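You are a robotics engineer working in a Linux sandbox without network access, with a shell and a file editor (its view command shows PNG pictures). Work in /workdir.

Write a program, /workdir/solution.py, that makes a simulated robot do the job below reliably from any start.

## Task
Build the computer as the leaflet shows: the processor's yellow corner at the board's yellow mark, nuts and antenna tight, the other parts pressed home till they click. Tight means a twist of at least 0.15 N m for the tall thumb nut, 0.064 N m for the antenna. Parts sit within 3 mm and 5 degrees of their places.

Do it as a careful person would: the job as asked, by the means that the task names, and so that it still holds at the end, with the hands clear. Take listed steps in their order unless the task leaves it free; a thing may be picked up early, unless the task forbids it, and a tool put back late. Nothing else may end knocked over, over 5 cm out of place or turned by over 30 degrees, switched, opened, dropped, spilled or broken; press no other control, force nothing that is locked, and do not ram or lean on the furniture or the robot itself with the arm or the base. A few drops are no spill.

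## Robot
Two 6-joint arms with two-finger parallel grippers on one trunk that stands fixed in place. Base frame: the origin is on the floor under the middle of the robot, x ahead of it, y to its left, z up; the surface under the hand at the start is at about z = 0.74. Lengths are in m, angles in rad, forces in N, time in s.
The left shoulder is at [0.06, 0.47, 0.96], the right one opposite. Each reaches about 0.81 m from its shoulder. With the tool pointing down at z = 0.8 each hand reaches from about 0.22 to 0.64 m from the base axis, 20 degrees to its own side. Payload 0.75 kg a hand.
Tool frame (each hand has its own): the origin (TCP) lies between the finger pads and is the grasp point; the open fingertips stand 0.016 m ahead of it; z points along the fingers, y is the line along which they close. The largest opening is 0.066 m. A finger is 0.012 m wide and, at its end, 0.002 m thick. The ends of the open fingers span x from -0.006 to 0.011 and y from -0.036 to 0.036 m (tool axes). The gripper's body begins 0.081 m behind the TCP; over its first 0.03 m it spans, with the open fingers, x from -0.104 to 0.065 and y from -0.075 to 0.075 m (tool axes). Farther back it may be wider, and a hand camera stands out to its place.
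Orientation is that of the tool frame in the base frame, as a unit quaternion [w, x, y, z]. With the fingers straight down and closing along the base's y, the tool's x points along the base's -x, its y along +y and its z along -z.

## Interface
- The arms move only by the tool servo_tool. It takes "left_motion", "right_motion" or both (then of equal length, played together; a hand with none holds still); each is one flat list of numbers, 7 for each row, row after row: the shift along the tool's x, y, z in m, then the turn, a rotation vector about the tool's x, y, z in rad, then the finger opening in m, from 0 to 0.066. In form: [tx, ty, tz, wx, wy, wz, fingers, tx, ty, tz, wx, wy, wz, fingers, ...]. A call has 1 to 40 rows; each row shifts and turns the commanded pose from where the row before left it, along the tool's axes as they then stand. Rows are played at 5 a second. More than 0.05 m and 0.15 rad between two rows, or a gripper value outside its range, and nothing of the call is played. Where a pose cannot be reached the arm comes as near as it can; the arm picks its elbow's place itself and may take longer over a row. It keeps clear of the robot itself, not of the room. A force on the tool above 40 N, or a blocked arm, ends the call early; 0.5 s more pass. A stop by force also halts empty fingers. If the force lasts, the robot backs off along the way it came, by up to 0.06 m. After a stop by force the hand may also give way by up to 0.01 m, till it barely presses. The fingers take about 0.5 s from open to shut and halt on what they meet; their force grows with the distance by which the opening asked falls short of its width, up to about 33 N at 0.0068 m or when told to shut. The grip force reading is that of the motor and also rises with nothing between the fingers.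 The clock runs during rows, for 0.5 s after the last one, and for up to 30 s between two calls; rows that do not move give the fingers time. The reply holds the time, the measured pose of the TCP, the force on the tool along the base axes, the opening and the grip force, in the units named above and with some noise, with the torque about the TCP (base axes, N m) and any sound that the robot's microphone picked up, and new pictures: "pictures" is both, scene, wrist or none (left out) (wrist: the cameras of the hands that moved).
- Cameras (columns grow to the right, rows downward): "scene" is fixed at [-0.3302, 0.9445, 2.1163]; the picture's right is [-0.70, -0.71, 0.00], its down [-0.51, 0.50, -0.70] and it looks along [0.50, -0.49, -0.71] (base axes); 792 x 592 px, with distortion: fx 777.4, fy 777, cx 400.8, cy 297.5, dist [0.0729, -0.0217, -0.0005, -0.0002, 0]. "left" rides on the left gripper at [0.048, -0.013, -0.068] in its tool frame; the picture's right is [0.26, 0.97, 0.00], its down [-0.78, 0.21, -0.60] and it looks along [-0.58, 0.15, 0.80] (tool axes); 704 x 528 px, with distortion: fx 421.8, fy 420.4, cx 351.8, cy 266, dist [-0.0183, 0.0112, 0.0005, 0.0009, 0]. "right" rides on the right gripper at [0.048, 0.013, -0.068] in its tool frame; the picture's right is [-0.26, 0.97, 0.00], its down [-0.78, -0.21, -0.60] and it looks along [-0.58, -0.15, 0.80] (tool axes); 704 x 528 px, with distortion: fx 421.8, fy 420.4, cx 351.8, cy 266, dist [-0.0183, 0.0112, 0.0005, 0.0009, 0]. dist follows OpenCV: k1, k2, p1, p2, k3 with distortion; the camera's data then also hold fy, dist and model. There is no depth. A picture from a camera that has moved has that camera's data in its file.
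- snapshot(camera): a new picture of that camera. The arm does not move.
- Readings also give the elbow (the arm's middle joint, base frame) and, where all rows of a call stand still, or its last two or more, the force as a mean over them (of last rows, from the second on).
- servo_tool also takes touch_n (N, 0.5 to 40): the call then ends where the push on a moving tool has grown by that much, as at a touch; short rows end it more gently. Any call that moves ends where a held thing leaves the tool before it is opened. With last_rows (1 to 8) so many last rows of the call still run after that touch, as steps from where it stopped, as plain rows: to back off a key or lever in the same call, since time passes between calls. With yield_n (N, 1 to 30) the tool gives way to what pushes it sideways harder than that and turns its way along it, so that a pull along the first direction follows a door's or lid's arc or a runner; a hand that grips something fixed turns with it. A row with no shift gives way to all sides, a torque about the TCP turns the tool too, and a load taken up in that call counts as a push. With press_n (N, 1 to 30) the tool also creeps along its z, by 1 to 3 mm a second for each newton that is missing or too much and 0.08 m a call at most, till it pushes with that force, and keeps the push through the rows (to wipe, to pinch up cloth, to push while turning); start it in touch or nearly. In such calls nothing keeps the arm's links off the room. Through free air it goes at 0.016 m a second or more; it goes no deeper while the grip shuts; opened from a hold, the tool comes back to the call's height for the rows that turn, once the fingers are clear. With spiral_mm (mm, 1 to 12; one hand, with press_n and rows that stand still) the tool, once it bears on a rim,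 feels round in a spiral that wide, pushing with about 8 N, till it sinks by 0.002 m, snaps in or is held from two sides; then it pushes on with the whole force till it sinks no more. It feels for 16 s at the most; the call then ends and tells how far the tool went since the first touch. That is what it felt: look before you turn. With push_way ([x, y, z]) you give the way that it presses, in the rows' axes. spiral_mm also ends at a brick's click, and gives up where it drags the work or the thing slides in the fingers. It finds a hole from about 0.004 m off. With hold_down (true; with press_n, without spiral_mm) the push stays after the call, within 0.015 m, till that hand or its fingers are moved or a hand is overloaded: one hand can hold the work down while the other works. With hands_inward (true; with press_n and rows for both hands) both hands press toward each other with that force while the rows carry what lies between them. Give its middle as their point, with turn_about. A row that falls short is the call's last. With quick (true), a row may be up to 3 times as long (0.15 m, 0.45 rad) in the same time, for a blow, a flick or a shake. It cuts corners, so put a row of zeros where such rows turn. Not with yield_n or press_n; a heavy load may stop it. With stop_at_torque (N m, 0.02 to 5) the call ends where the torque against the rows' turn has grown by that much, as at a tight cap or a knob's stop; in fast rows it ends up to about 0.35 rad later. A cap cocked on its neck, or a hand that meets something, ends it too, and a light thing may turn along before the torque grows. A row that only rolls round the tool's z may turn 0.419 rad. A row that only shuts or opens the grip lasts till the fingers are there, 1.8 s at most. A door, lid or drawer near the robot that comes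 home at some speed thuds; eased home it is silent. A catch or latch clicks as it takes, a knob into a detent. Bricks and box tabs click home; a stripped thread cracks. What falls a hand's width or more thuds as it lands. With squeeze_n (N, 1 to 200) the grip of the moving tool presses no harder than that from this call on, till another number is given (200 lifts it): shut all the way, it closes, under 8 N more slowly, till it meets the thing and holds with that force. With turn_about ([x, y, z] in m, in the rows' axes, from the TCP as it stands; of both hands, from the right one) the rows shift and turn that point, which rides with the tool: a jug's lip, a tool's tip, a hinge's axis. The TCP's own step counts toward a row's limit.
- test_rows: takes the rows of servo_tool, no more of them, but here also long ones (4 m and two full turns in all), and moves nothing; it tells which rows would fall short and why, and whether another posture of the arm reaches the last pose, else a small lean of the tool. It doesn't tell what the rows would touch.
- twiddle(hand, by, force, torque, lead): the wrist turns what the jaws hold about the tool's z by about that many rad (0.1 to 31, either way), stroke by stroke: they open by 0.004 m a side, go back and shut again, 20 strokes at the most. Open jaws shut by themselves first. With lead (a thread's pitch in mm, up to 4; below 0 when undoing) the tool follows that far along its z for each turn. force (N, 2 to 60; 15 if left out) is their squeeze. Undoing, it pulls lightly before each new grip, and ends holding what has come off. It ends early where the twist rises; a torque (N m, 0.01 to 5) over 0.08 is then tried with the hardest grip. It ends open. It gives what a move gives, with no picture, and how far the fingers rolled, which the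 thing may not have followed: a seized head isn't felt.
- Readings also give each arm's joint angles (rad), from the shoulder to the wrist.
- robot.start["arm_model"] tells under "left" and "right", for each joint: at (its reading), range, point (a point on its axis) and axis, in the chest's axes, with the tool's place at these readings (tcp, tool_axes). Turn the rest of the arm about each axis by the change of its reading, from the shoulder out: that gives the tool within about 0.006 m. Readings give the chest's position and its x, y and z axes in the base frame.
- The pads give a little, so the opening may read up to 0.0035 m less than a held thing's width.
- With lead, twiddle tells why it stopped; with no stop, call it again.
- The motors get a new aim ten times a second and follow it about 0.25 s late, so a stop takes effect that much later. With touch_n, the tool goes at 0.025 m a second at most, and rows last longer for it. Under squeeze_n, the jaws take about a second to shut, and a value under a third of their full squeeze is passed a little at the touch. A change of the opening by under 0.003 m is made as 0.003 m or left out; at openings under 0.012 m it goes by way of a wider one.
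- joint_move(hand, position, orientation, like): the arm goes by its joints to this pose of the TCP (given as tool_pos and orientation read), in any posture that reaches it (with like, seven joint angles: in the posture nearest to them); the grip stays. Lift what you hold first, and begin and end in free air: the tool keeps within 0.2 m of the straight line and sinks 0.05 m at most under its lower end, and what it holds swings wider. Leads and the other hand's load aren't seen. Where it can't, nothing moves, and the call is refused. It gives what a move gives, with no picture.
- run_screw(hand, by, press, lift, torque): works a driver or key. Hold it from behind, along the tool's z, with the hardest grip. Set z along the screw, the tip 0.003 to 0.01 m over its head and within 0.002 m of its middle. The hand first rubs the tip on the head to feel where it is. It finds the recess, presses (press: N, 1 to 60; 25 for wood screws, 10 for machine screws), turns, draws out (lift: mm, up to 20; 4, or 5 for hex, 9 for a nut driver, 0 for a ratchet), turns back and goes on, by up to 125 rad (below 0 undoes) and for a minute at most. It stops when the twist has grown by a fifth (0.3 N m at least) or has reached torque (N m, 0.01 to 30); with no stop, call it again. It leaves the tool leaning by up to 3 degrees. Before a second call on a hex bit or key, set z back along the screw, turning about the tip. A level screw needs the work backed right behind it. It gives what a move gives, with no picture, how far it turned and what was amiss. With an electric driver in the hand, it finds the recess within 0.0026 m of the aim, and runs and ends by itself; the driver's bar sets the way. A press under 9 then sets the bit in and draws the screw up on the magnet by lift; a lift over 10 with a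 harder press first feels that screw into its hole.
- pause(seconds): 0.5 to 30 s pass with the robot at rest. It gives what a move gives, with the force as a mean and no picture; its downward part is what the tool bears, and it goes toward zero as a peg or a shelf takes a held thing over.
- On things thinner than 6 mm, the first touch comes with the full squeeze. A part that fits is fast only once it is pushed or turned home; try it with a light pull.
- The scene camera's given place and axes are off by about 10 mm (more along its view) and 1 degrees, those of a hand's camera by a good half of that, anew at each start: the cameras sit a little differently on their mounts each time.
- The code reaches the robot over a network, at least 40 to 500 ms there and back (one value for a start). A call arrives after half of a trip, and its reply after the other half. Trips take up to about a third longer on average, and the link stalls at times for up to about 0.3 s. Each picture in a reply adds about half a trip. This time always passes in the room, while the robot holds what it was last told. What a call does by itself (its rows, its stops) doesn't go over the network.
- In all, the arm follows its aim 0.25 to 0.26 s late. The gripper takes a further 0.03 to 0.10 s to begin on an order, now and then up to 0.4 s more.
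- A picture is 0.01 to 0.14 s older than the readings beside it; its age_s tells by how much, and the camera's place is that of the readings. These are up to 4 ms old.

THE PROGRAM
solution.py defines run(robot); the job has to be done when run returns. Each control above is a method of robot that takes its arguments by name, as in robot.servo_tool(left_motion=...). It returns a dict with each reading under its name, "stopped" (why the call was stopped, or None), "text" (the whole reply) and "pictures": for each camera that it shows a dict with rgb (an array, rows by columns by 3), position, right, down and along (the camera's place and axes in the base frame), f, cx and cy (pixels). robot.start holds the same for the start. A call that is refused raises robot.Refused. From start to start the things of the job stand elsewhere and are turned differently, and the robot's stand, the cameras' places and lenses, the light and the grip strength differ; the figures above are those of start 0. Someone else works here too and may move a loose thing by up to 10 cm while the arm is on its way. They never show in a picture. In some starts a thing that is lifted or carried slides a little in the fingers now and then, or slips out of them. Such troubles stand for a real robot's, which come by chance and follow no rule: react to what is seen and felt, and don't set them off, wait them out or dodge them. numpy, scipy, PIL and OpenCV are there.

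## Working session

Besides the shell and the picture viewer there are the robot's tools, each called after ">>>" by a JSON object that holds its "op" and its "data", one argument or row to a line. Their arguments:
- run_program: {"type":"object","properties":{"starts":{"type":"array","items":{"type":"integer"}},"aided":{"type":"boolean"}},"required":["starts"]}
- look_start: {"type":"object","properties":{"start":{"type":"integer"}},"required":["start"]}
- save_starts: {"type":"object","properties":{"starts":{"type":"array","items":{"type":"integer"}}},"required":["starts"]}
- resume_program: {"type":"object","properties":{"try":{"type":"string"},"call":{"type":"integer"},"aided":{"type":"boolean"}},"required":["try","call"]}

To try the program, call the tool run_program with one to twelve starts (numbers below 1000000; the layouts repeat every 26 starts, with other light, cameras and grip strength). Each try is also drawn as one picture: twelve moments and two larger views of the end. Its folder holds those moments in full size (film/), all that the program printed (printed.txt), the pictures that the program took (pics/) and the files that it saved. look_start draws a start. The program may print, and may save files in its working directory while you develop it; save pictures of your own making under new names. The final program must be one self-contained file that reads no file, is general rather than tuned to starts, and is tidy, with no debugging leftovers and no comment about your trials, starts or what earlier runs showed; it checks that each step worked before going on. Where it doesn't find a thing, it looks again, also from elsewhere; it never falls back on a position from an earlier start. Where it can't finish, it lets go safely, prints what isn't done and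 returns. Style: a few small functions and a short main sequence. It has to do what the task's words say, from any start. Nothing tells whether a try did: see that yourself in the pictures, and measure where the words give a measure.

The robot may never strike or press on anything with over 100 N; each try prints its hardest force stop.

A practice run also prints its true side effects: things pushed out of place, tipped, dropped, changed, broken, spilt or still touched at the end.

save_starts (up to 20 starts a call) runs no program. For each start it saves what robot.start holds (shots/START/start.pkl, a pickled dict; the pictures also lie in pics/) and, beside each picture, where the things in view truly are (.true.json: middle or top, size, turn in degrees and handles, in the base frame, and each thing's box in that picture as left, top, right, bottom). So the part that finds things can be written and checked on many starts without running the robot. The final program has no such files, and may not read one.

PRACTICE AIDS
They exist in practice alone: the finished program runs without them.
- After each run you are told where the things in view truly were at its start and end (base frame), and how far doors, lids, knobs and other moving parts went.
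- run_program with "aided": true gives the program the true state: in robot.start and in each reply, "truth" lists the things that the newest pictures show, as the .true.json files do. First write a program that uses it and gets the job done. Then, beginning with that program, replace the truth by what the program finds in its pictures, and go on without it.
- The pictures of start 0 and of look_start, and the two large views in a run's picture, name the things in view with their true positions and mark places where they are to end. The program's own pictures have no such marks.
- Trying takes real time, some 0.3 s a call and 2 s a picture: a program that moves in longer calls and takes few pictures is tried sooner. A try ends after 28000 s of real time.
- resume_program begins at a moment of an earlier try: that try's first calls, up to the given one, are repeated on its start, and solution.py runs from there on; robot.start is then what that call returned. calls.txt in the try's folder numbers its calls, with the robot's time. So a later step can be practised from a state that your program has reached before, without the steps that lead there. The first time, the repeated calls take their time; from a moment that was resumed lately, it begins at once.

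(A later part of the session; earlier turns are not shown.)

```bash
cd /workdir && cat dev/say.sh dev/lg.py dev/ims.py; bash dev/say.sh 035 33 820 960 200 | head -120
```

```text
# say.sh RUN START FROM TO [width] : the log between two calls
d=$(ls -d /workdir/runs/$(printf %03d $((10#$1)))_start${2}* | head -1)
awk -v a=${3:-0} -v b=${4:-99999} '{ if ($2=="fit") n=$3; else if ($1==">"||$1=="!") n=$2; else if ($2=="#") n=$3; else if ($3=="#") n=$4; else if ($2=="kept") n=$3; if (n+0>=a && n+0<=b) print }' $d/say.txt | cut -c1-${5:-170}
"lg.py run from to side"
import pickle,numpy as np,sys,glob
np.set_printoptions(precision=3,suppress=True,linewidth=200)
D=pickle.load(open(glob.glob('/workdir/runs/%03d_start%s'%(int(sys.argv[1].split(':')[0]),(sys.argv[1]+':*').split(':')[1]))[0]+'/log.pkl','rb'))['log'];s=sys.argv[4];k=int(s=='right')
for l in D:
    if int(sys.argv[2])<=l['n']<=int(sys.argv[3]):
        r=l['r'];m=np.reshape(l['args'].get(s+'_motion',[]),(-1,7))
        print(l['n'],r['clock'],len(m),(np.linalg.norm(m[:8,:3],axis=1)*1e3).round().astype(int),l['q'][k],'F',r[s+'_ft_force'],'gap',r[s+'_finger_gap'],np.array(r[s+'_tool_pos'])*1e3,(r['stopped'] or '')[:20])
"ims.py run n1 n2 ... : tiles the last fit overlay of each call"
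import sys,glob,cv2,numpy as np
d=glob.glob('/workdir/runs/%03d_start%s'%(int(sys.argv[1].split(':')[0]),(sys.argv[1]+':*').split(':')[1]))[0];ims=[]
for a in sys.argv[2:]:
    n,*w=a.split(':');f=sorted(glob.glob(f'{d}/f{int(n):04d}_*{w[0] if w else ""}*.jpg'));ims.append(cv2.imread(f[-1]))
c=min(len(ims),2 if len(ims)==4 else 3);H=max(i.shape[0] for i in ims);W=max(i.shape[1] for i in ims);S=np.zeros((H*((len(ims)+c-1)//c),W*c,3),np.uint8)
for k,i in enumerate(ims): S[k//c*H:k//c*H+i.shape[0],k%c*W:k%c*W+i.shape[1]]=i
cv2.imwrite('/workdir/dev/s.png',S if c<3 else cv2.resize(S,None,fx=.66,fy=.66,interpolation=cv2.INTER_AREA))
  ! 830 servo_tool {'stop_at_torque': 0.07} stopped in row 20 (right hand): the torque grew by the amount asked; the commanded pose is now the measured one []
   . stroke 2.728 0.0 0.0127 ('true z 21',)
  ! 837 servo_tool {'stop_at_torque': 0.07} stopped in row 3 (right hand): the torque grew by the amount asked; the commanded pose is now the measured one []
   . stroke 0.094 0.0 0.0126 ('true z 21',)
   . fit 841 right board 0.71 746 u 0.6 [ 0.9  0.4  2.   0.1 -0.1 -0. ]
   . fit 841 right antenna 0.57 195 u 0.8 [ 0.3  0.3 -0.2  0.1 -0.7  0. ]
   . fit 841 right antenna 0.62 193 u 0.4 [ 0.2  0.3 -0.6  0.4  0.5  0.9]
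  > 841 [ 0.  0.  0. -0.  0. -0.] [ 0.3  0.3 -0.2  0.1 -0.6  0. ] [0.71 0.57] F [ 0.9 -0.3 -5.5] true z 21 [ 2.2 -4.  -1.2] 0
== kept 841 placed antenna t 1704.2
   . ===== graphics card
   . move card rack 2.2344 [ 0.   6.6 49.6 -7.9  7.9 89.8] 10.0 [-53.7  26.8   0.    0.    0.  -36. ]
   . right travel [ 0.626 -0.29   0.866] spare 0.0 3
   . fit 843 right card rack 0.77 884 u 4.6 [-0.5  0.4 -3.4  0.1  0.2 -0. ]
   . fit 845 right card rack 0.71 873 u 1.2 [ 0.1  0.1 -0.1 -0.   0.1  0. ]
   . fit 845 right sound card 0.41 264 u 0.6 [-0.   0.   0.1  0.3 -0.5  0.2]
   . at grip [ 0.   0.3  0.2  0.1 -0.1 -0.1]
shut # 855 p [ 625.9 -289.7  793.2] lag [ 1.  5.  1.  3.  1. -4.] F [4.9 1.  5. ] gap 7.1
drag # 856 p [ 604.7 -283.8  793.1] lag [  6. -31.   7.   3.   0.   7.] F [23.   7.4 -3.8] gap 7.1
drag # 857 p [ 581.4 -273.3  793.3] lag [  5. -35.   9.   6.  -5.   4.] F [21.5  7.8 -3.6] gap 7.1
drag # 858 p [ 567.4 -264.8  793.7] lag [  2. -35.   6.   8.   2.   7.] F [19.   8.2 -5.5] gap 7.1
drag # 859 p [ 565.3 -263.5  800.4] lag [ -4. -16. -11.   8.   5.  16.] F [-7.9 -3.6 -4.1] gap 7.1
drag # 860 p [ 570.2 -263.   808. ] lag [-7.  7. -8.  7.  2.  4.] F [-19.8  -8.1   0.8] gap 7.1
   . fit 864 right card rack 0.6 865 u 3.1 [-2.5  6.2  0.8  0.  -0.   7.2]
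   . fit 864 right card rack 0.6 865 u 1.9 [-2.5  6.2  0.8  0.  -0.   7.2]
   . slid card rack [ 0.5 11.6 -0.9  0.1  0.  10.9] from home [-46.4  35.9  -0.9   0.1  -0.  -25.1]
   . plan [-12.5 -13.   67.2  27.4  27.4 -86.9] 0.0 [0.12 1.01 0.89 0.71 1.27 1.51] [1.   0.82 1.21 0.6  0.67 2.26]
   . right travel [ 0.618 -0.28   0.862] spare 0.0075 3
   . fit 866 right card rack 0.31 900 u 2.1 [-1.   1.5 -0.   0.   0.1 -0.2]
   . fit 866 right card rack 0.25 827 u 0.3 [-1.1  1.5 -0.  -0.  -0.  -0.4]
866 mishap I have lost the card rack
== kept 866 mishap  t 1752.3
   . right travel [ 0.517 -0.308  1.001] spare 0.007 1
   . fit 874 right board 0.83 119 u 0.6 [ 0.6 -0.2  0.3  0.  -0.1 -0.1]
   . fit 874 right processor stand 0.0 0 u 0.0 [0. 0. 0. 0. 0. 0.]
   . fit 874 right memory rack 0.0 0 u 0.0 [0. 0. 0. 0. 0. 0.]
   . fit 874 right drive rack 0.31 76 u 0.3 [ 0.1 -0.3 -0.2 -0.  -0.   0. ]
   . fit 874 right holder 0.0 0 u 0.0 [0. 0. 0. 0. 0. 0.]
   . fit 874 right card rack 0.24 513 u 2.7 [-19.3 -10.3   0.   -0.    0.    1.6]
   . fit 874 right card rack 0.64 752 u 1.4 [-4.8  9.5 -0.3  0.   0.   1.5]
   . fit 874 right card rack 0.18 646 u 3.1 [ -9.8  18.2   0.3   0.1  -0.  -13.5]
   . fit 874 right card rack 0.19 791 u 2.7 [  3.  -16.5   0.5  -0.1   0.  -13.5]
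   . recognise card rack [(np.float64(0.24), 0.69, array([ 0.609, -0.276]), 180), (np.float64(0.64), 0.69, array([ 0.609, -0.276]), 0), (np.float64(0.18), 0.62, array([ 0.624, -0.307]), -75), (np.floa
   . fit 874 right card rack 0.64 752 u 1.4 [-4.8  9.5 -0.3  0.   0.   1.5]
   . plan [-12.5 -13.   67.2  27.4  27.4 -86.9] 0.0 [0.12 1.01 0.89 0.71 1.26 1.51] [1.   0.82 1.21 0.6  0.67 2.27]
   . right travel [ 0.618 -0.279  0.862] spare 0.007 1
   . fit 876 right card rack 0.45 900 u 1.9 [-0.6  0.9 -0.  -0.  -0.1 -0.2]
   . fit 876 right card rack 0.44 900 u 0.8 [-0.6  0.9 -0.  -0.  -0.1 -0.2]
   . fit 878 right card rack 0.35 647 u 2.0 [-0.8  0.2  0.   0.  -0.   0.1]
   . fit 878 right card rack 0.35 646 u 0.1 [-0.9  0.3  0.   0.  -0.   0.1]
878 mishap I have lost the card rack
== kept 878 mishap  t 1776.4
   . right travel [ 0.516 -0.307  1.001] spare 0.007 1
   . fit 886 right board 0.87 130 u 1.0 [ 1.3 -0.4 -0.  -0.  -0.1 -0.2]
   . fit 886 right processor stand 0.0 0 u 0.0 [0. 0. 0. 0. 0. 0.]
   . fit 886 right memory rack 0.0 0 u 0.0 [0. 0. 0. 0. 0. 0.]
   . fit 886 right drive rack 0.32 82 u 0.3 [ 0.1  0.2 -0.1  0.  -0.   0. ]
   . fit 886 right holder 0.0 0 u 0.0 [0. 0. 0. 0. 0. 0.]
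   . fit 886 right card rack 0.25 497 u 2.6 [-18.5  -9.8  -0.2  -0.   -0.    1.5]
   . fit 886 right card rack 0.65 741 u 1.5 [-5.5  9.1 -0.4  0.   0.1  1.4]
   . fit 886 right card rack 0.21 636 u 2.6 [ -2.7  15.7   0.2   0.   -0.  -13.6]
   . fit 886 right card rack 0.18 790 u 2.6 [  2.7 -15.6   0.3  -0.    0.  -13.6]
   . recognise card rack [(np.float64(0.25), 0.68, array([ 0.609, -0.276]), 180), (np.float64(0.65), 0.68, array([ 0.609, -0.276]), 0), (np.float64(0.21), 0.62, array([ 0.624, -0.307]), -75), (np.floa
   . fit 886 right card rack 0.65 741 u 1.5 [-5.5  9.1 -0.4  0.   0.1  1.4]
   . plan [-12.5  -7.1  71.3  27.4 -27.4  86.9] 0.0 [ 0.13  1.    0.89  0.71  1.26 -1.62] [ 1.01  0.83  1.17  0.58  0.69 -0.84]
   . right travel [ 0.617 -0.274  0.866] spare 0.007 1
   . fit 888 right card rack 0.61 891 u 2.4 [1.  0.2 0.1 0.1 0.2 0.2]
   . fit 888 right card rack 0.61 892 u 1.5 [1.  0.3 0.  0.1 0.2 0.2]
   . fit 890 right card rack 0.58 900 u 1.2 [-0.4 -0.2  0.  -0.  -0.   0. ]
   . fit 890 right card rack 0.59 900 u 0.2 [-0.4 -0.4  0.  -0.  -0.   0. ]
   . fit 890 right graphics card 0.76 774 u 0.2 [ 0.   0.1  0.1  0.  -0.1  0. ]
   . at grip [-0.1 -0.3 -0.5 -0.3 -0.  -0.1]
shut # 896 p [ 618.9 -273.6  816.1] lag [-0.  3.  3.  1. -2. -2.] F [-18.5  -2.6   1.5] gap 26.6
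== kept 897 picked graphics card t 1813.4
   . right travel [0.334 0.098 0.864] spare 0.0042 5
   . watch 15
   . left travel [0.227 0.226 0.883] spare 0.007 1
   . fit 900 left board 0.82 900 u 0.7 [ 0.5  0.   0.4  0.  -0.1  0.1]
   . fit 900 left graphics card 0.74 565 u 0.7 [-0.1 -0.6  0.4 -0.1 -0.  -0.5]
   . fit 901 right board 0.95 292 u 2.2 [ 0.1  1.   1.2  0.1 -0.2  0.3]
   . fit 901 right graphics card 0.79 900 u 2.3 [-0.1 -0.2 -1.1 -0.1 -0.  -0.1]
  > 901 [ 6.5 -0.5 37.4 -0.7 -1.9 -0.2] [ 6.7 -0.9 36.3 -0.8 -1.9 -1. ] [0.82 0.95 0.74 0.79] F [-3.2 -2.4 -0.2] true z 55 [ 3.2 -5.7 -0.7] 2
   . fit 903 left board 0.83 900 u 0.5 [ 0.1  0.1  0.   0.   0.  -0.1]
   . fit 903 left graphics card 0.61 601 u 1.3 [ 0.2  0.2  0.6  0.  -0.   0. ]
   . fit 903 left graphics card 0.67 604 u 0.5 [-0.6  1.3  0.9  0.5  0.5  0.3]
   . fit 904 right board 0.78 637 u 1.5 [ 0.3 -0.3  0.1 -0.  -0.1  0.1]
   . fit 904 right graphics card 0.79 900 u 1.0 [-0.1 -0.1 -0.5 -0.   0.1 -0. ]
  > 904 [ 1.   0.8 13.5 -0.  -0.2  0.2] [ 0.7 -0.1 11.9 -0.1  0.   0.1] [0.83 0.78 0.61 0.79] F [0.1 2.6 0.2] true z 32 [ 3.7 -5.6 -0.6] 0
   . fit 909 left board 0.83 900 u 1.3 [-0.2 -0.4  0.1 -0.   0.  -0.1]
   . fit 909 left graphics card 0.62 597 u 2.0 [ 0.1 -0.1  0.9  0.1  0.  -0. ]
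   . fit 909 left graphics card 0.63 597 u 0.4 [ 0.1  0.   1.3 -0.  -0.2  0.1]
   . fit 910 right board 0.79 629 u 0.8 [-0.2  0.   0.1 -0.  -0.  -0. ]
   . fit 910 right graphics card 0.79 900 u 1.6 [ 0.  -0.2 -0.7 -0.1 -0.   0. ]
  > 910 [ 1.   0.7  9.9  0.1 -0.   0.1] [ 1.4  0.8  9.7  0.1 -0.1  0.2] [0.83 0.79 0.62 0.79] F [-2.2 -3.4 -0.3] true z 30 [ 2.9 -5.9 -0.8] 0
   . fit 916 left board 0.82 900 u 0.5 [ 0.1  0.1  0.   0.   0.  -0. ]
   . fit 916 left graphics card 0.61 592 u 0.9 [ 0.   0.2  0.5 -0.  -0.   0.1]
   . fit 916 left graphics card 0.59 592 u 0.5 [ 0.1  0.3  1.  -0.2 -0.3  0.3]
   . fit 917 right board 0.76 689 u 0.9 [-0.2 -0.2  0.2  0.  -0.  -0.1]
   . fit 917 right graphics card 0.8 900 u 0.8 [ 0.  -0.1 -0.4 -0.  -0.  -0.1]
  > 917 [ 0.1  0.2  1.1  0.1 -0.1  0.2] [0.  0.3 1.1 0.1 0.  0.2] [0.82 0.76 0.61 0.8 ] F [0.9 2.6 4.8] true z 21 [ 3.7 -5.4 -0.4] 0
press 5 # 918 p [334.1  98.4 833.1] lag [  2.  20.   8. -11.  -0.   3.] F [-6.3 -9.9  5.8] gap 26.6
press 11 # 919 p [334.2  98.7 832.8] lag [  2.  38.  12. -20.  10.   3.] F [ 4.4  6.9 14.8] gap 26.6
press 17 # 920 p [334.1  98.3 832.5] lag [  3.  55.  18. -26.  13.   4.] F [ 2.4  5.1 18.1] gap 26.6
  ! 921 servo_tool {} None ['heard: snap']
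press 22 # 921 p [334.3  98.4 831.7] lag [  1.  68.  25. -27.  16.   4.] F [-3.1 -3.3 21. ] gap 26.6
   . fit 925 left board 0.73 900 u 0.8 [-0.2  0.  -0.1  0.   0.   0.1]
   . fit 925 left graphics card 0.61 705 u 1.3 [-0.6  0.3  0.9  0.3  0.2  0.1]
   . fit 925 left graphics card 0.61 706 u 0.7 [-1.   0.9  1.1  0.4  0.3  0.3]
   . fit 926 right board 0.74 900 u 1.2 [-0.  -0.1  0.6  0.1  0.  -0.1]
   . fit 926 right graphics card 0.68 460 u 0.8 [-0.2  0.1  0.3 -0.1  0.1 -0.1]
  > 926 [ 0.7 -0.4 -0.1 -0.5 -0.5  0.5] [-0.  -0.   0.9 -0.4 -0.3  0.4] [0.73 0.74 0.61 0.68] F [ 0.7  0.4 -4.6] true z 20 [ 3.1 -5.6  0.4] 0
== kept 926 placed graphics card t 1872.2
   . ===== sound card
   . left travel [0.3  0.46 1.02] spare 0.007 1
   . move card rack 1.124 [ -0.   -1.1  51.2  11.8 -11.8  89.4] 0.0 [-17.8   9.    0.   -0.   -0.  -18. ]
   . right travel [ 0.569 -0.269  0.848] spare 0.007 4
   . fit 930 right card rack 0.23 436 u 2.4 [-0.8 -1.4 -1.  -0.1  0.1 -0. ]
   . fit 930 right card rack 0.31 390 u 1.6 [-2.4 -0.3 -0.  -0.   0.  -8.1]
930 mishap I have lost the card rack
== kept 930 mishap  t 1885.4
   . right travel [ 0.518 -0.307  1.001] spare 0.007 1
```

```bash
cd /workdir && python3 dev/ims.py 35:33 845:card_rack 864 866 878 930 886:card_rack; bash dev/say.sh 035 33 930 1000 200 | grep -v "0.0 0 u" | head -60
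```

```text
   . fit 930 right card rack 0.23 436 u 2.4 [-0.8 -1.4 -1.  -0.1  0.1 -0. ]
   . fit 930 right card rack 0.31 390 u 1.6 [-2.4 -0.3 -0.  -0.   0.  -8.1]
930 mishap I have lost the card rack
== kept 930 mishap  t 1885.4
   . right travel [ 0.518 -0.307  1.001] spare 0.007 1
   . fit 938 right board 0.82 122 u 0.6 [ 0.4  0.1  0.3  0.  -0.  -0.1]
   . fit 938 right drive rack 0.28 76 u 0.2 [ 0.1  0.1 -0.1  0.  -0.   0. ]
   . fit 938 right card rack 0.6 339 u 1.6 [-6.5 -7.5 -0.7 -0.  -0.   1.5]
   . fit 938 right card rack 0.63 392 u 1.9 [ 6.5  7.5 -1.   0.   0.1  1.5]
   . fit 938 right card rack 0.29 365 u 1.5 [-5.1 10.8  0.1  0.  -0.   1.5]
   . fit 938 right card rack 0.3 357 u 1.5 [  5.1 -10.8   0.1  -0.    0.    1.5]
   . recognise card rack [(np.float64(0.6), 0.71, array([ 0.593, -0.276]), 180), (np.float64(0.63), 0.71, array([ 0.593, -0.276]), 0), (np.float64(0.29), 0.64, array([ 0.624, -0.307]), -90), (np.float
   . fit 938 right card rack 0.63 392 u 1.9 [ 6.5  7.5 -1.   0.   0.1  1.5]
   . move card rack 1.0838 [ 0.   0.5 50.8  7.9 -7.9 89.8] 0.0 [-17.9   9.    0.   -0.   -0.  -12. ]
   . right travel [ 0.564 -0.269  0.848] spare 0.007 1
   . fit 940 right card rack 0.44 457 u 1.2 [ 0.6 -0.  -0.2  0.   0.   0.1]
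   . fit 940 right card rack 0.34 463 u 1.5 [ 4.4  3.9 -0.1 -0.   0.  -7.1]
   . fit 942 right card rack 0.37 441 u 0.6 [ 0.2  0.1 -0.   0.   0.  -0. ]
   . fit 942 right card rack 0.31 494 u 1.4 [ 2.8 -1.  -0.   0.   0.  -6.5]
   . fit 942 right sound card 0.17 307 u 1.2 [-0.3  0.2  0.  -0.6 -0.9 -0.1]
   . at grip [ 0.4  0.5  1.2 -0.1  0.  -0.4]
shut # 951 p [ 564.4 -269.7  793.7] lag [ 1.  4.  0.  3. -0.  0.] F [-6.1 -1.4  1.6] gap 7.0
drag # 952 p [ 585.  -280.1  799.2] lag [-2.  8. -5. -2. -3. -4.] F [-17.9  -5.    2. ] gap 7.0
drag # 953 p [ 602.2 -287.3  798.7] lag [-5.  7. -3. -0. -1. -7.] F [-1.7 -0.5  2.1] gap 7.0
   . fit 957 right card rack 0.33 428 u 1.4 [-3.7  3.8 -0.2  0.   0.  -1.4]
   . fit 957 right card rack 0.27 441 u 1.4 [-2.3 11.1  0.1  0.  -0.  -4.9]
957 mishap I have lost the card rack
== kept 957 mishap  t 1930.7
   . right travel [ 0.549 -0.316  1.001] spare 0.007 1
   . fit 965 right drive rack 0.02 24 u 0.1 [ 0.1  0.1 -0.1  0.  -0.   0. ]
   . fit 965 right card rack 0.68 315 u 1.2 [-3.9  9.  -0.1  0.   0.  -1.8]
   . fit 965 right card rack 0.63 390 u 1.3 [ 3.9 -9.  -0.3  0.   0.  -1.8]
   . fit 965 right card rack 0.39 316 u 0.5 [-2.5  1.4  0.2  0.   0.  -1.8]
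   . fit 965 right card rack 0.33 372 u 0.5 [ 2.6 -1.4  0.2 -0.  -0.  -1.8]
   . recognise card rack [(np.float64(0.68), 0.74, array([ 0.624, -0.26 ]), -165), (np.float64(0.63), 0.74, array([ 0.624, -0.26 ]), 15), (np.float64(0.39), 0.65, array([ 0.656, -0.229]), -75), (np.fl
   . fit 965 right card rack 0.68 315 u 1.2 [-3.9  9.  -0.1  0.   0.  -1.8]
965 mishap I cannot reach the sound card
== kept 965 mishap  t 1945.0
971 mishap I cannot reach the sound card
== kept 971 mishap  t 1954.6
977 mishap I cannot reach the sound card
== kept 977 mishap  t 1963.3
983 mishap I cannot reach the sound card
== kept 983 mishap  t 1971.9
SKIP sound card I cannot reach the sound card
   . right travel [ 0.3  -0.46  1.02] spare 0.007 1
Not done: sound card
calls 997 pictures 233 clock 1992.5 cpu 99
```

View /workdir/dev/s.png

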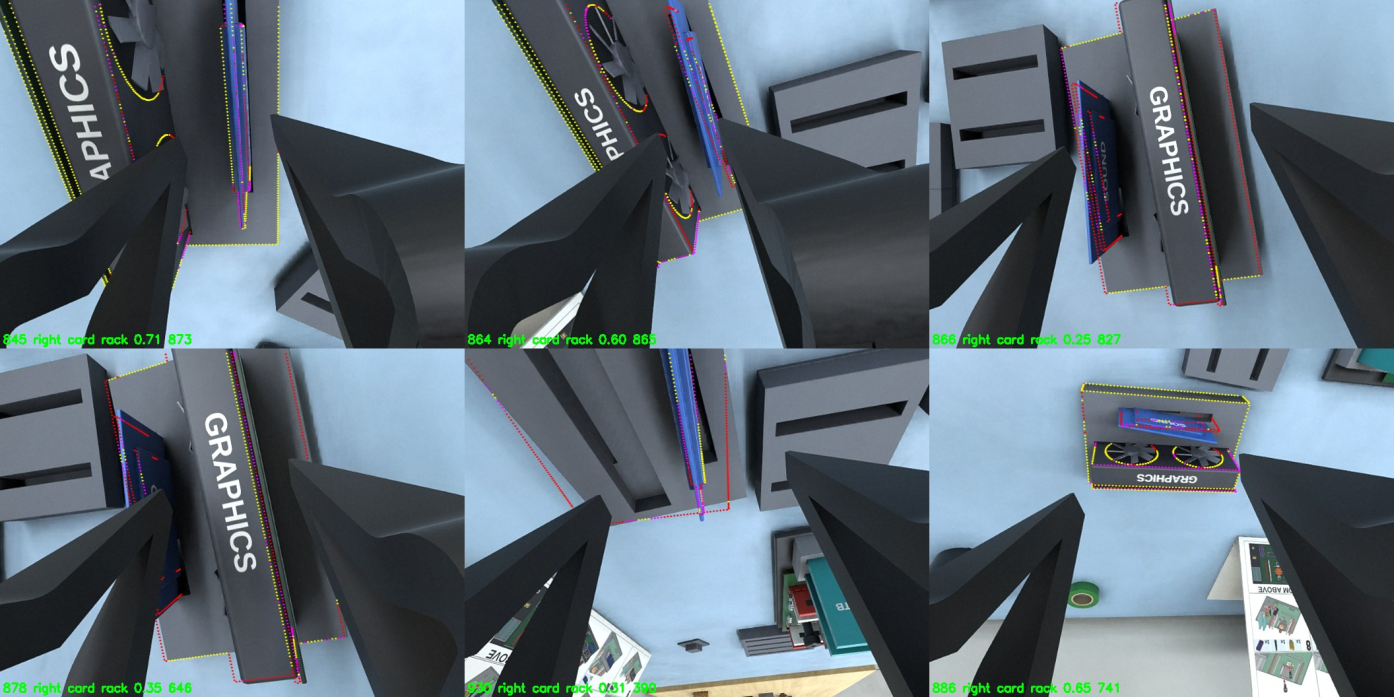

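```bash
cd /workdir && bash dev/say.sh 035 39 1040 1230 200 | grep -v "0.0 0 u" | head -130
```

```text
   . fit 1040 left board 0.82 900 u 0.6 [ 0.1 -0.1  0.1  0.  -0.  -0.1]
   . fit 1040 left graphics card 0.57 599 u 1.5 [ 0.9 -0.1  0.5 -0.1 -0.4  0.3]
   . fit 1040 left graphics card 0.52 599 u 0.6 [ 1.  -0.   1.1 -0.1 -0.7  0.4]
   . fit 1041 right board 0.75 609 u 1.6 [ 0.4 -0.3  0.4  0.  -0.1 -0.1]
   . fit 1041 right graphics card 0.8 552 u 1.6 [-0.6 -0.  -0.5  0.   0.4 -0.3]
  > 1041 [ 0.3  2.4  6.   0.2 -0.3  0.6] [ 0.3  2.1  5.3  0.2 -0.3  0.6] [0.82 0.75 0.57 0.8 ] F [-1.9 -3.6  0.2] true z 25 [-2.8  2.  -0.9] 1
press 5 # 1042 p [326.2  81.2 834. ] lag [-3. 21. 13. -2. -3. -1.] F [-2.5 -4.1  5.3] gap 26.6
press 11 # 1043 p [326.3  80.2 831.9] lag [ -3.  35.  17. -11.   0.   2.] F [-3.9 -4.1  8.8] gap 26.6
press 17 # 1044 p [326.2  79.9 831.9] lag [ -4.  21.  22. -20.   3.   3.] F [-2.3  0.8  3.4] gap 26.6
press 22 # 1045 p [326.2  79.6 831.6] lag [ -5.  66.  27. -27.   4.   2.] F [-6.4 -8.2 16.9] gap 26.6
press 27 # 1046 p [326.1  79.3 831.6] lag [ -7.  50.  31. -25.   7.  -5.] F [ 2.5  6.8 14.1] gap 26.6
  ! 1047 servo_tool {} None ['heard: snap']
press 32 # 1047 p [326.1  79.8 830.5] lag [ -8.  92.  34. -38.  16.   3.] F [-0.8  0.3 28.2] gap 26.6
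   . fit 1051 left board 0.66 900 u 0.9 [-0.1  0.4  0.  -0.   0.   0. ]
   . fit 1051 left graphics card 0.56 699 u 1.1 [0.2 0.  0.8 0.5 0.3 0. ]
   . fit 1051 left graphics card 0.56 700 u 0.4 [0.2 0.3 1.  0.5 0.2 0.1]
   . fit 1052 right board 0.71 900 u 1.6 [-0.4 -0.1  0.5  0.  -0.1 -0.1]
   . fit 1052 right graphics card 0.63 405 u 0.3 [-0.1  0.  -0.1 -0.   0.  -0.1]
   . fit 1052 right graphics card 0.57 618 u 2.2 [-5.   1.1 -0.3 -0.3  3.8 -0.2]
  > 1052 [ 0.2 -1.  -0.5 -1.  -0.5  0.6] [ 0.3 -1.   0.1 -0.6 -0.2  0.5] [0.66 0.71 0.56 0.63] F [ 0.3  2.1 -6.4] true z 20 [-3.1  1.6 -1. ] 0
== kept 1052 placed graphics card t 1989.7
   . ===== sound card
   . left travel [0.3  0.46 1.02] spare 0.007 1
   . plan [ -0.   -2.6  51.5  15.7 -15.7  89. ] 0.0 [ 0.19  0.85  1.17  0.34  0.92 -1.21] [ 1.17  0.86  1.09  0.17  0.85 -0.56]
   . right travel [ 0.616 -0.312  0.848] spare 0.007 4
   . fit 1056 right card rack 0.24 432 u 2.5 [ 0.1 -1.9 -1.1 -0.1  0.1  0. ]
   . fit 1056 right card rack 0.85 434 u 1.6 [-3.7 -2.1 -1.  -0.1  0.1  0. ]
   . fit 1058 right card rack 0.66 452 u 0.7 [ 0.1  0.1 -0.1  0.  -0.   0.1]
   . fit 1058 right sound card 0.59 318 u 0.7 [-0.3 -0.2 -0.2 -0.3  0.3  0.1]
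   . at grip [-0.9  0.6  0.8 -0.2  0.1  0. ]
shut # 1069 p [ 612.4 -311.4  795.2] lag [-0.  4. -0.  1.  0.  2.] F [-3.4 -1.2  4.2] gap 7.0
== kept 1070 picked sound card t 2023.2
   . right travel [0.278 0.1   0.842] spare 0.0048 4
   . watch 6
   . left travel [0.208 0.183 0.846] spare -0.0206 8
  ! 1072 servo_tool {} None ["left hand out of reach, approached as far as the arm can: row 24 (row 24: the arm would meet the robot's body; short by 0.019 m and 0.0 rad)"]
   . left travel [0.208 0.183 0.846] spare 0.01 1
  ! 1073 servo_tool {} None ["left hand out of reach, approached as far as the arm can: row 1 (row 1: the arm would meet the robot's body; short by 0.012 m and 0.0 rad)"]
   . left travel [0.208 0.183 0.846] spare 0.01 1
  ! 1074 servo_tool {} None ["left hand out of reach, approached as far as the arm can: row 1 (row 1: the arm would meet the robot's body; short by 0.009 m and 0.0 rad)"]
1074 mishap the left arm does not get through
== kept 1074 mishap  t 2036.6
   . right travel [0.278 0.1   0.842] spare 0.0045 1
   . watch 6
   . left travel [0.383 0.248 0.879] spare -0.0245 8
   . fit 1082 left board 0.64 900 u 2.8 [-2.9  2.4 -1.2  0.2  0.3  0. ]
   . fit 1082 left board 0.67 900 u 1.1 [-2.9  2.5 -1.2  0.2  0.1  0.1]
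   . fit 1082 left sound card 0.53 175 u 1.1 [ 0.9  1.2  0.6  1.4 -0.6  0.1]
   . fit 1082 left sound card 0.54 176 u 0.6 [ 1.1  1.9  0.6  1.7 -0.9 -0.2]
   . fit 1083 right board 0.55 891 u 1.5 [ 0.5 -0.   0.1 -0.   0.1 -0.1]
   . fit 1083 right board 0.55 891 u 1.2 [ 0.5  0.   0.   0.   0.1 -0.1]
   . fit 1083 right sound card 0.38 305 u 0.9 [-0.  -0.2  0.3 -0.1  0.3  0.3]
   . fit 1083 right sound card 0.69 314 u 3.9 [-2.1  6.7 -5.7 -0.2  4.2  0.2]
  > 1083 [ 0.1  1.2 42.   1.  -0.2 -0.3] [-1.2  8.7 36.5  2.2  3.2 -0.1] [0.64 0.55 0.53 0.69] F [-1.2 -1.8  2. ] true z 61 [-3.2 10.8 -6.2] 2
   . fit 1085 left board 0.66 900 u 1.8 [-0.3  0.7 -0.2  0.  -0.   0.1]
   . fit 1085 left sound card 0.1 121 u 1.8 [ 0.3 -0.9 -1.2 -1.   0.2 -0.4]
   . fit 1085 left sound card 0.55 117 u 1.8 [-0.9 -3.9  7.3 -0.2  0.5 -0.8]
   . fit 1086 right board 0.4 694 u 1.1 [ 0.4 -0.1 -0.1 -0.  -0.   0. ]
   . fit 1086 right board 0.43 694 u 1.6 [ 0.9  0.8 -0.3 -0.  -0.   0.4]
   . fit 1086 right sound card 0.35 301 u 3.4 [ 0.4 -3.  -1.5  0.1 -1.8  0.8]
   . fit 1086 right sound card 0.66 311 u 2.0 [ 1.   4.9 -8.1  0.  -0.2  0.8]
  > 1086 [ 1.5  1.6 15.5  0.1  0.2  0.2] [ 1.3  2.1 13.7 -0.1  0.4  0.1] [0.66 0.4  0.55 0.66] F [0.  1.  3.5] true z 40 [-3.2 11.5 -7.9] 3
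   . fit 1091 left board 0.69 900 u 0.6 [-0.2 -0.1  0.1  0.  -0.  -0. ]
   . fit 1091 left sound card 0.18 123 u 0.9 [ 0.1 -0.5 -0.6 -0.5  0.1 -0.2]
   . fit 1091 left sound card 0.45 116 u 1.9 [-0.7 -4.6  8.2 -0.2  0.2 -0.5]
   . fit 1092 right board 0.35 633 u 0.6 [ 0.  -0.3 -0.1 -0.   0.  -0. ]
   . fit 1092 right board 0.39 635 u 0.3 [-0.  -0.4 -0.  -0.   0.  -0.1]
   . fit 1092 right sound card 0.28 298 u 3.4 [-2.1 -2.8 -1.5 -0.   0.3  0.4]
   . fit 1092 right sound card 0.66 335 u 2.8 [-0.8  6.9 -9.8  0.2  2.   0.5]
  > 1092 [-0.6  0.5  7.5 -0.1  0.3 -0.2] [-1.5  3.5  7.2 -0.   2.5 -0.2] [0.69 0.35 0.45 0.66] F [ 0.7  1.3 -5.9] true z 35 [-3.2 13.6 -8.4] 3
   . fit 1096 left board 0.66 900 u 1.3 [-0.6 -0.   0.1  0.  -0.  -0.1]
   . fit 1096 left sound card 0.16 116 u 0.7 [-0.1  0.4  0.6  0.4 -0.1  0.2]
   . fit 1096 left sound card 0.49 110 u 2.4 [-0.9 -5.3 10.7 -0.2 -0.1 -0.5]
   . fit 1097 right board 0.38 638 u 1.9 [ 0.5 -0.2  0.7  0.1 -0.  -0.1]
   . fit 1097 right board 0.38 638 u 1.6 [ 0.4 -0.4  0.7  0.1 -0.  -0.1]
   . fit 1097 right sound card 0.29 321 u 3.2 [-3.6 -2.4 -1.   0.   2.2  0.1]
   . fit 1097 right sound card 0.74 324 u 2.3 [  2.3  -0.7 -10.2  -0.1  -1.7   0.5]
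  > 1097 [-0.2 -1.4  3.4 -0.   0.1  0.2] [ 1.1 -7.7  3.4 -0.3 -1.7  0.2] [0.66 0.38 0.49 0.74] F [-4.  -9.2  1.3] true z 31 [-2.7  7.4 -9.2] 6
press 5 # 1098 p [273.7  93.3 816.1] lag [  0.  25. -14.   1.   7.   8.] F [ -8.  -14.6   0.9] gap 7.0
press 11 # 1099 p [274.2  94.1 816.1] lag [  4.  36.   1. -12.   2.  13.] F [-0.3 -0.8 11.5] gap 7.0
press 17 # 1100 p [273.8  94.2 816. ] lag [ 0. 53.  6. -8.  5. 10.] F [-2.  -3.2 15.8] gap 7.0
press 22 # 1101 p [273.6  94.7 815.8] lag [-2. 66. 10. -7. 11.  4.] F [-4.3 -8.6 18.1] gap 7.0
press 27 # 1102 p [273.7  95.3 815.3] lag [-3. 76. 21. -9.  9.  4.] F [-3.6 -4.6 23.4] gap 7.0
press 32 # 1103 p [273.4  95.1 815.4] lag [ -3.  61.  22. -13.  17.   9.] F [ 5.8 20.3 19.2] gap 7.0
   . fit 1105 left board 0.66 900 u 0.6 [ 0.2  0.   0.1 -0.  -0.   0. ]
   . fit 1105 left sound card 0.19 119 u 0.4 [ 0.2 -0.6 -0.1 -0.4  0.  -0.2]
   . fit 1105 left sound card 0.54 118 u 2.0 [-1.  -3.   9.7 -1.8  0.1 -0.1]
   . fit 1106 right board 0.44 586 u 0.8 [-0.1  0.4  0.7  0.1 -0.   0. ]
   . fit 1106 right board 0.43 587 u 0.7 [-0.1  0.4  0.7  0.1 -0.   0. ]
   . fit 1106 right sound card 0.37 305 u 4.5 [ 0.3 -2.2 -2.1  0.3 -2.3  0.2]
   . fit 1106 right sound card 0.63 325 u 2.1 [ 1.1  4.6 -9.6  0.2 -0.4  0.1]
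  > 1106 [-0.1 -1.5  9.3 -0.   0.1  0.3] [ 0.2  0.4 10.6 -1.5 -0.2  0.3] [0.66 0.44 0.54 0.63] F [ 1.7  4.2 -7.3] true z 37 [-3.  10.1 -7.9] 4
   . fit 1111 left board 0.65 900 u 0.8 [ 0.2 -0.1  0.1 -0.  -0.   0. ]
   . fit 1111 left sound card 0.15 123 u 0.3 [ 0.  -0.2 -0.2 -0.2  0.  -0.1]
   . fit 1111 left sound card 0.56 116 u 2.1 [-1.  -3.7  9.5 -0.   0.4 -0.5]
   . fit 1112 right board 0.45 601 u 0.8 [-0.3 -0.   0.1  0.   0.   0. ]
   . fit 1112 right board 0.45 600 u 0.6 [-0.3 -0.1  0.1  0.   0.  -0. ]
   . fit 1112 right sound card 0.38 305 u 4.6 [ 0.2 -3.1 -2.   0.2 -2.3  0.6]
   . fit 1112 right sound card 0.61 309 u 2.6 [ 1.   8.7 -9.4 -0.1 -0.4  0.4]
  > 1112 [ 0.4  0.6 10.6 -0.   0.2 -0.4] [ 0.5  5.7 11.3 -0.2  0.2 -0.5] [0.65 0.45 0.56 0.61] F [ 7.  16.  -3.3] true z 39 [-2.7 15.5 -8.3] 4
   . fit 1118 left board 0.67 900 u 0.6 [ 0.2  0.   0.1 -0.  -0.   0. ]
   . fit 1118 left sound card 0.16 116 u 0.1 [ 0.  0. -0.  0.  0.  0.]
   . fit 1118 left sound card 0.41 108 u 2.0 [-1.1 -1.5  9.6 -0.2  0.3  0.1]
   . fit 1119 right board 0.34 575 u 0.6 [ 0.   0.1  0.  -0.  -0.  -0.1]
   . fit 1119 right board 0.34 576 u 0.3 [ 0.   0.1  0.  -0.  -0.  -0.1]
   . fit 1119 right sound card 0.31 234 u 3.9 [-1.7  4.8 -1.8  0.3 -0.3 -0.1]
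   . fit 1119 right sound card 0.6 260 u 2.8 [ -0.2   7.8 -11.    0.2   1.8  -0.2]
  > 1119 [-1.  -0.6  1.6 -0.2 -0.2  0.4] [-2.7  5.6 -0.2 -0.3  1.9  0.3] [0.67 0.   0.41 0.6 ] F [-2.3 -8.1  0.9] true z 29 [-2.9 21.3 -9.8] 4
press 5 # 1120 p [272.5  80.8 815.6] lag [ -1. -17.   8.  -5.  -5.   8.] F [ 6.2 15.9 -2.9] gap 7.0
press 11 # 1121 p [272.5  80.3 815.5] lag [-3.  2.  6. -8.  7.  9.] F [-0.9  1.9  0. ] gap 7.0
press 17 # 1122 p [272.7  79.8 815.6] lag [-3. 20.  7. -9. 10.  9.] F [ 2.7 12.4  7.9] gap 7.0
press 22 # 1123 p [272.6  78.8 815.5] lag [-3. 33. 14. -9.  6. 15.] F [-4.5 -8.5  8.4] gap 7.0
press 27 # 1124 p [272.7  78.9 815.4] lag [ -3.  46.  18. -11.  10.  12.] F [ 0.3  7.2 18.3] gap 7.0
press 32 # 1125 p [272.6  78.9 815.4] lag [ -4.  60.  21. -14.  14.  14.] F [-2.4  1.7 21.4] gap 7.0
   . fit 1127 left board 0.68 900 u 1.1 [-0.1  0.4 -0.   0.  -0.   0. ]
   . fit 1127 left sound card 0.12 134 u 1.0 [-0.4  0.9  1.2  0.6 -0.1  0.2]
   . fit 1127 left sound card 0.49 132 u 2.2 [-1.5 -1.4 10.9  0.   0.2  0. ]
   . fit 1128 right board 0.47 650 u 0.9 [-0.2  0.1 -0.6 -0.   0.  -0.1]
   . fit 1128 right board 0.42 642 u 0.3 [-0.3 -0.1  0.3  0.  -0.  -0.1]
   . fit 1128 right sound card 0.3 278 u 3.0 [-3.2 -2.7 -0.7  0.2  2.1 -0.5]
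   . fit 1128 right sound card 0.63 296 u 2.2 [ 2.8  1.8 -9.1  0.1 -2.1 -0. ]
  > 1128 [-1.2 -2.1  5.4 -0.5  0.   0.6] [ 0.4 -1.2  9.2 -0.1 -1.9  0.6] [0.68 0.47 0.49 0.63] F [ 2.6  5.7 -6.3] true z 36 [-2.6 22.3 -7.4] 6
   . fit 1133 left board 0.67 900 u 0.5 [-0.1  0.1 -0.   0.  -0.   0. ]
   . fit 1133 left sound card 0.17 131 u 0.4 [ 0.1 -0.2 -0.3 -0.2  0.1 -0.1]
   . fit 1133 left sound card 0.45 130 u 1.8 [-0.6 -0.6  9.2  1.9  0.1 -0.4]
   . fit 1134 right board 0.41 626 u 0.4 [ 0.1  0.1 -0.   0.   0.   0. ]
   . fit 1134 right board 0.42 626 u 0.3 [ 0.1  0.2 -0.   0.   0.   0. ]
   . fit 1134 right sound card 0.39 275 u 3.8 [-0.2 -3.4 -1.7 -0.2 -1.9  1.1]
   . fit 1134 right sound card 0.51 292 u 1.8 [ 0.6  1.3 -8.8 -1.9 -0.3  0.4]
  > 1134 [ 0.4 -1.1  8.3 -0.1 -0.1 -0.3] [ 0.3 -0.9  8.  -0.3 -0.4 -0.1] [0.67 0.41 0.45 0.51] F [0.2 0.6 2.7] true z 35 [-3.  22.6 -7.5] 4
```

```bash
cd /workdir && python3 dev/ims.py 35:39 1082:sound 1083:sound 1083:board 1086:board 1085:sound 1086:sound; python3 dev/lg.py 35:39 1069 1083 left;  python3 dev/lg.py 35:39 1069 1083 right
```

```text
1069 2020.1 0 [] [-0.038 -0.398  2.104 -0.047  1.405 -0.066] F [2.9, -0.6, -1.1] gap 0.0655 [ 301.5  451.5 1019.8] 
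1070 2023.2 0 [] [-0.037 -0.398  2.103 -0.046  1.405 -0.066] F [2.7, -1.1, -1.1] gap 0.0655 [ 301.5  451.7 1020. ] 
1071 2028.5 0 [] [-0.037 -0.399  2.103 -0.046  1.405 -0.066] F [2.3, 0.3, -0.8] gap 0.0655 [ 301.5  451.7 1020.3] 
1072 2034.7 25 [11 10  9  9  9  9 10 11] [-1.45   0.014  2.668  1.883  0.67  -0.997] F [1.8, -1.3, 5.9] gap 0.0655 [213.2 185.8 866.8] 
1073 2035.7 3 [12 12  0] [-1.451  0.016  2.669  1.885  0.671 -0.998] F [1.9, -2.3, 5.1] gap 0.0655 [212.9 186.  866.4] 
1074 2036.6 4 [8 8 8 0] [-1.451  0.015  2.67   1.885  0.671 -0.998] F [2.7, -1.9, 4.4] gap 0.0655 [212.8 186.2 866.4] 
1075 2038.1 4 [0 0 0 0] [-1.452  0.015  2.671  1.885  0.671 -0.998] F [1.0, -0.6, 5.4] gap 0.0655 [212.7 186.6 866.1] 
1076 2039.5 3 [0 0 0] [-1.452  0.017  2.671  1.885  0.672 -0.998] F [2.0, -1.7, 5.1] gap 0.0655 [212.8 186.8 865.8] 
1077 2041.8 8 [7 7 7 7 7 7 7 7] [-1.448 -0.206  2.642  1.566  0.625 -0.59 ] F [-1.4, -0.5, -7.0] gap 0.0655 [212.2 190.4 913.8] 
1078 2043.3 0 [] [-1.449 -0.208  2.641  1.566  0.625 -0.588] F [-1.0, -1.5, -7.7] gap 0.0655 [211.9 189.9 914.5] 
1079 2045.8 0 [] [-1.448 -0.209  2.639  1.564  0.623 -0.585] F [-1.5, -1.1, -6.8] gap 0.0655 [212.  189.3 915.2] 
1080 2047.2 0 [] [-1.448 -0.209  2.639  1.564  0.623 -0.585] F [-1.6, -1.8, -6.4] gap 0.0655 [212.  189.  915.5] 
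1081 2055.2 33 [32 30 29 28 28 15 14 13] [-0.241  0.716  1.506 -0.829  1.738  0.838] F [3.8, -1.6, 4.4] gap 0.0655 [387.9 239.6 879.8] 
1082 2056.1 1 [0] [-0.241  0.716  1.507 -0.829  1.737  0.838] F [2.9, -0.9, 3.9] gap 0.0655 [387.7 239.7 879.5] 
1083 2057.7 0 [] [-0.241  0.717  1.509 -0.829  1.736  0.838] F [3.2, -0.9, 4.1] gap 0.0655 [387.3 239.9 878.9] 
1069 2020.1 2 [0 0] [ 0.189  0.849  1.176  0.335  0.929 -1.21 ] F [-3.4, -1.2, 4.2] gap 0.007 [ 615.2 -310.5  793.9] 
1070 2023.2 12 [6 6 6 6 4 4 4 4] [ 0.189  0.794  1.172  0.318  0.996 -1.187] F [2.9, 1.2, -8.1] gap 0.007 [ 611.3 -311.5  823.6] 
1071 2028.5 22 [38 39 39 36 36 36 36 37] [ 1.171  0.83   1.033  0.126  0.934 -0.525] F [0.7, 3.0, 4.2] gap 0.007 [281.5 105.9 845.5] 
1072 2034.7 0 [] [ 1.17   0.831  1.036  0.127  0.931 -0.525] F [-0.5, -0.4, 2.9] gap 0.007 [281.4 105.2 843.5] 
1073 2035.7 0 [] [ 1.17   0.832  1.036  0.127  0.931 -0.525] F [-0.5, -0.7, 3.1] gap 0.007 [281.4 105.1 843.2] 
1074 2036.6 0 [] [ 1.171  0.832  1.036  0.127  0.932 -0.525] F [-0.5, -1.3, 2.4] gap 0.007 [281.2 105.  842.9] 
1075 2038.1 0 [] [ 1.17   0.832  1.038  0.127  0.931 -0.525] F [-0.5, -0.6, 2.4] gap 0.007 [281.2 104.8 842.5] 
1076 2039.5 0 [] [ 1.17   0.833  1.037  0.127  0.929 -0.525] F [-1.3, -1.9, 2.2] gap 0.007 [281.5 105.  842.1] 
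1077 2041.8 0 [] [ 1.17   0.834  1.038  0.127  0.93  -0.525] F [-0.2, -2.2, 1.8] gap 0.007 [281.4 104.6 841.5] 
1078 2043.3 4 [0 0 0 0] [ 1.17   0.834  1.038  0.127  0.93  -0.525] F [-1.8, -2.4, 1.5] gap 0.007 [281.4 104.5 841.2] 
1079 2045.8 9 [8 8 8 8 8 8 8 8] [ 1.17   0.79   0.975  0.115  1.05  -0.511] F [1.0, 0.3, -8.3] gap 0.007 [281.1 102.9 883.4] 
1080 2047.2 3 [31 30  0] [ 1.17   0.798  1.065  0.166  0.913 -0.539] F [0.8, 2.7, 4.1] gap 0.007 [276.2 106.9 855.7] 
1081 2055.2 0 [] [ 1.17   0.801  1.069  0.168  0.91  -0.539] F [-0.1, -0.7, 1.9] gap 0.007 [275.7 106.1 852.7] 
1082 2056.1 0 [] [ 1.169  0.801  1.069  0.168  0.91  -0.539] F [-0.6, -2.5, 2.2] gap 0.007 [275.7 106.  852.5] 
1083 2057.7 1 [0] [ 1.17   0.802  1.069  0.168  0.91  -0.539] F [-1.2, -1.8, 2.0] gap 0.007 [275.6 106.  852.3] 
```

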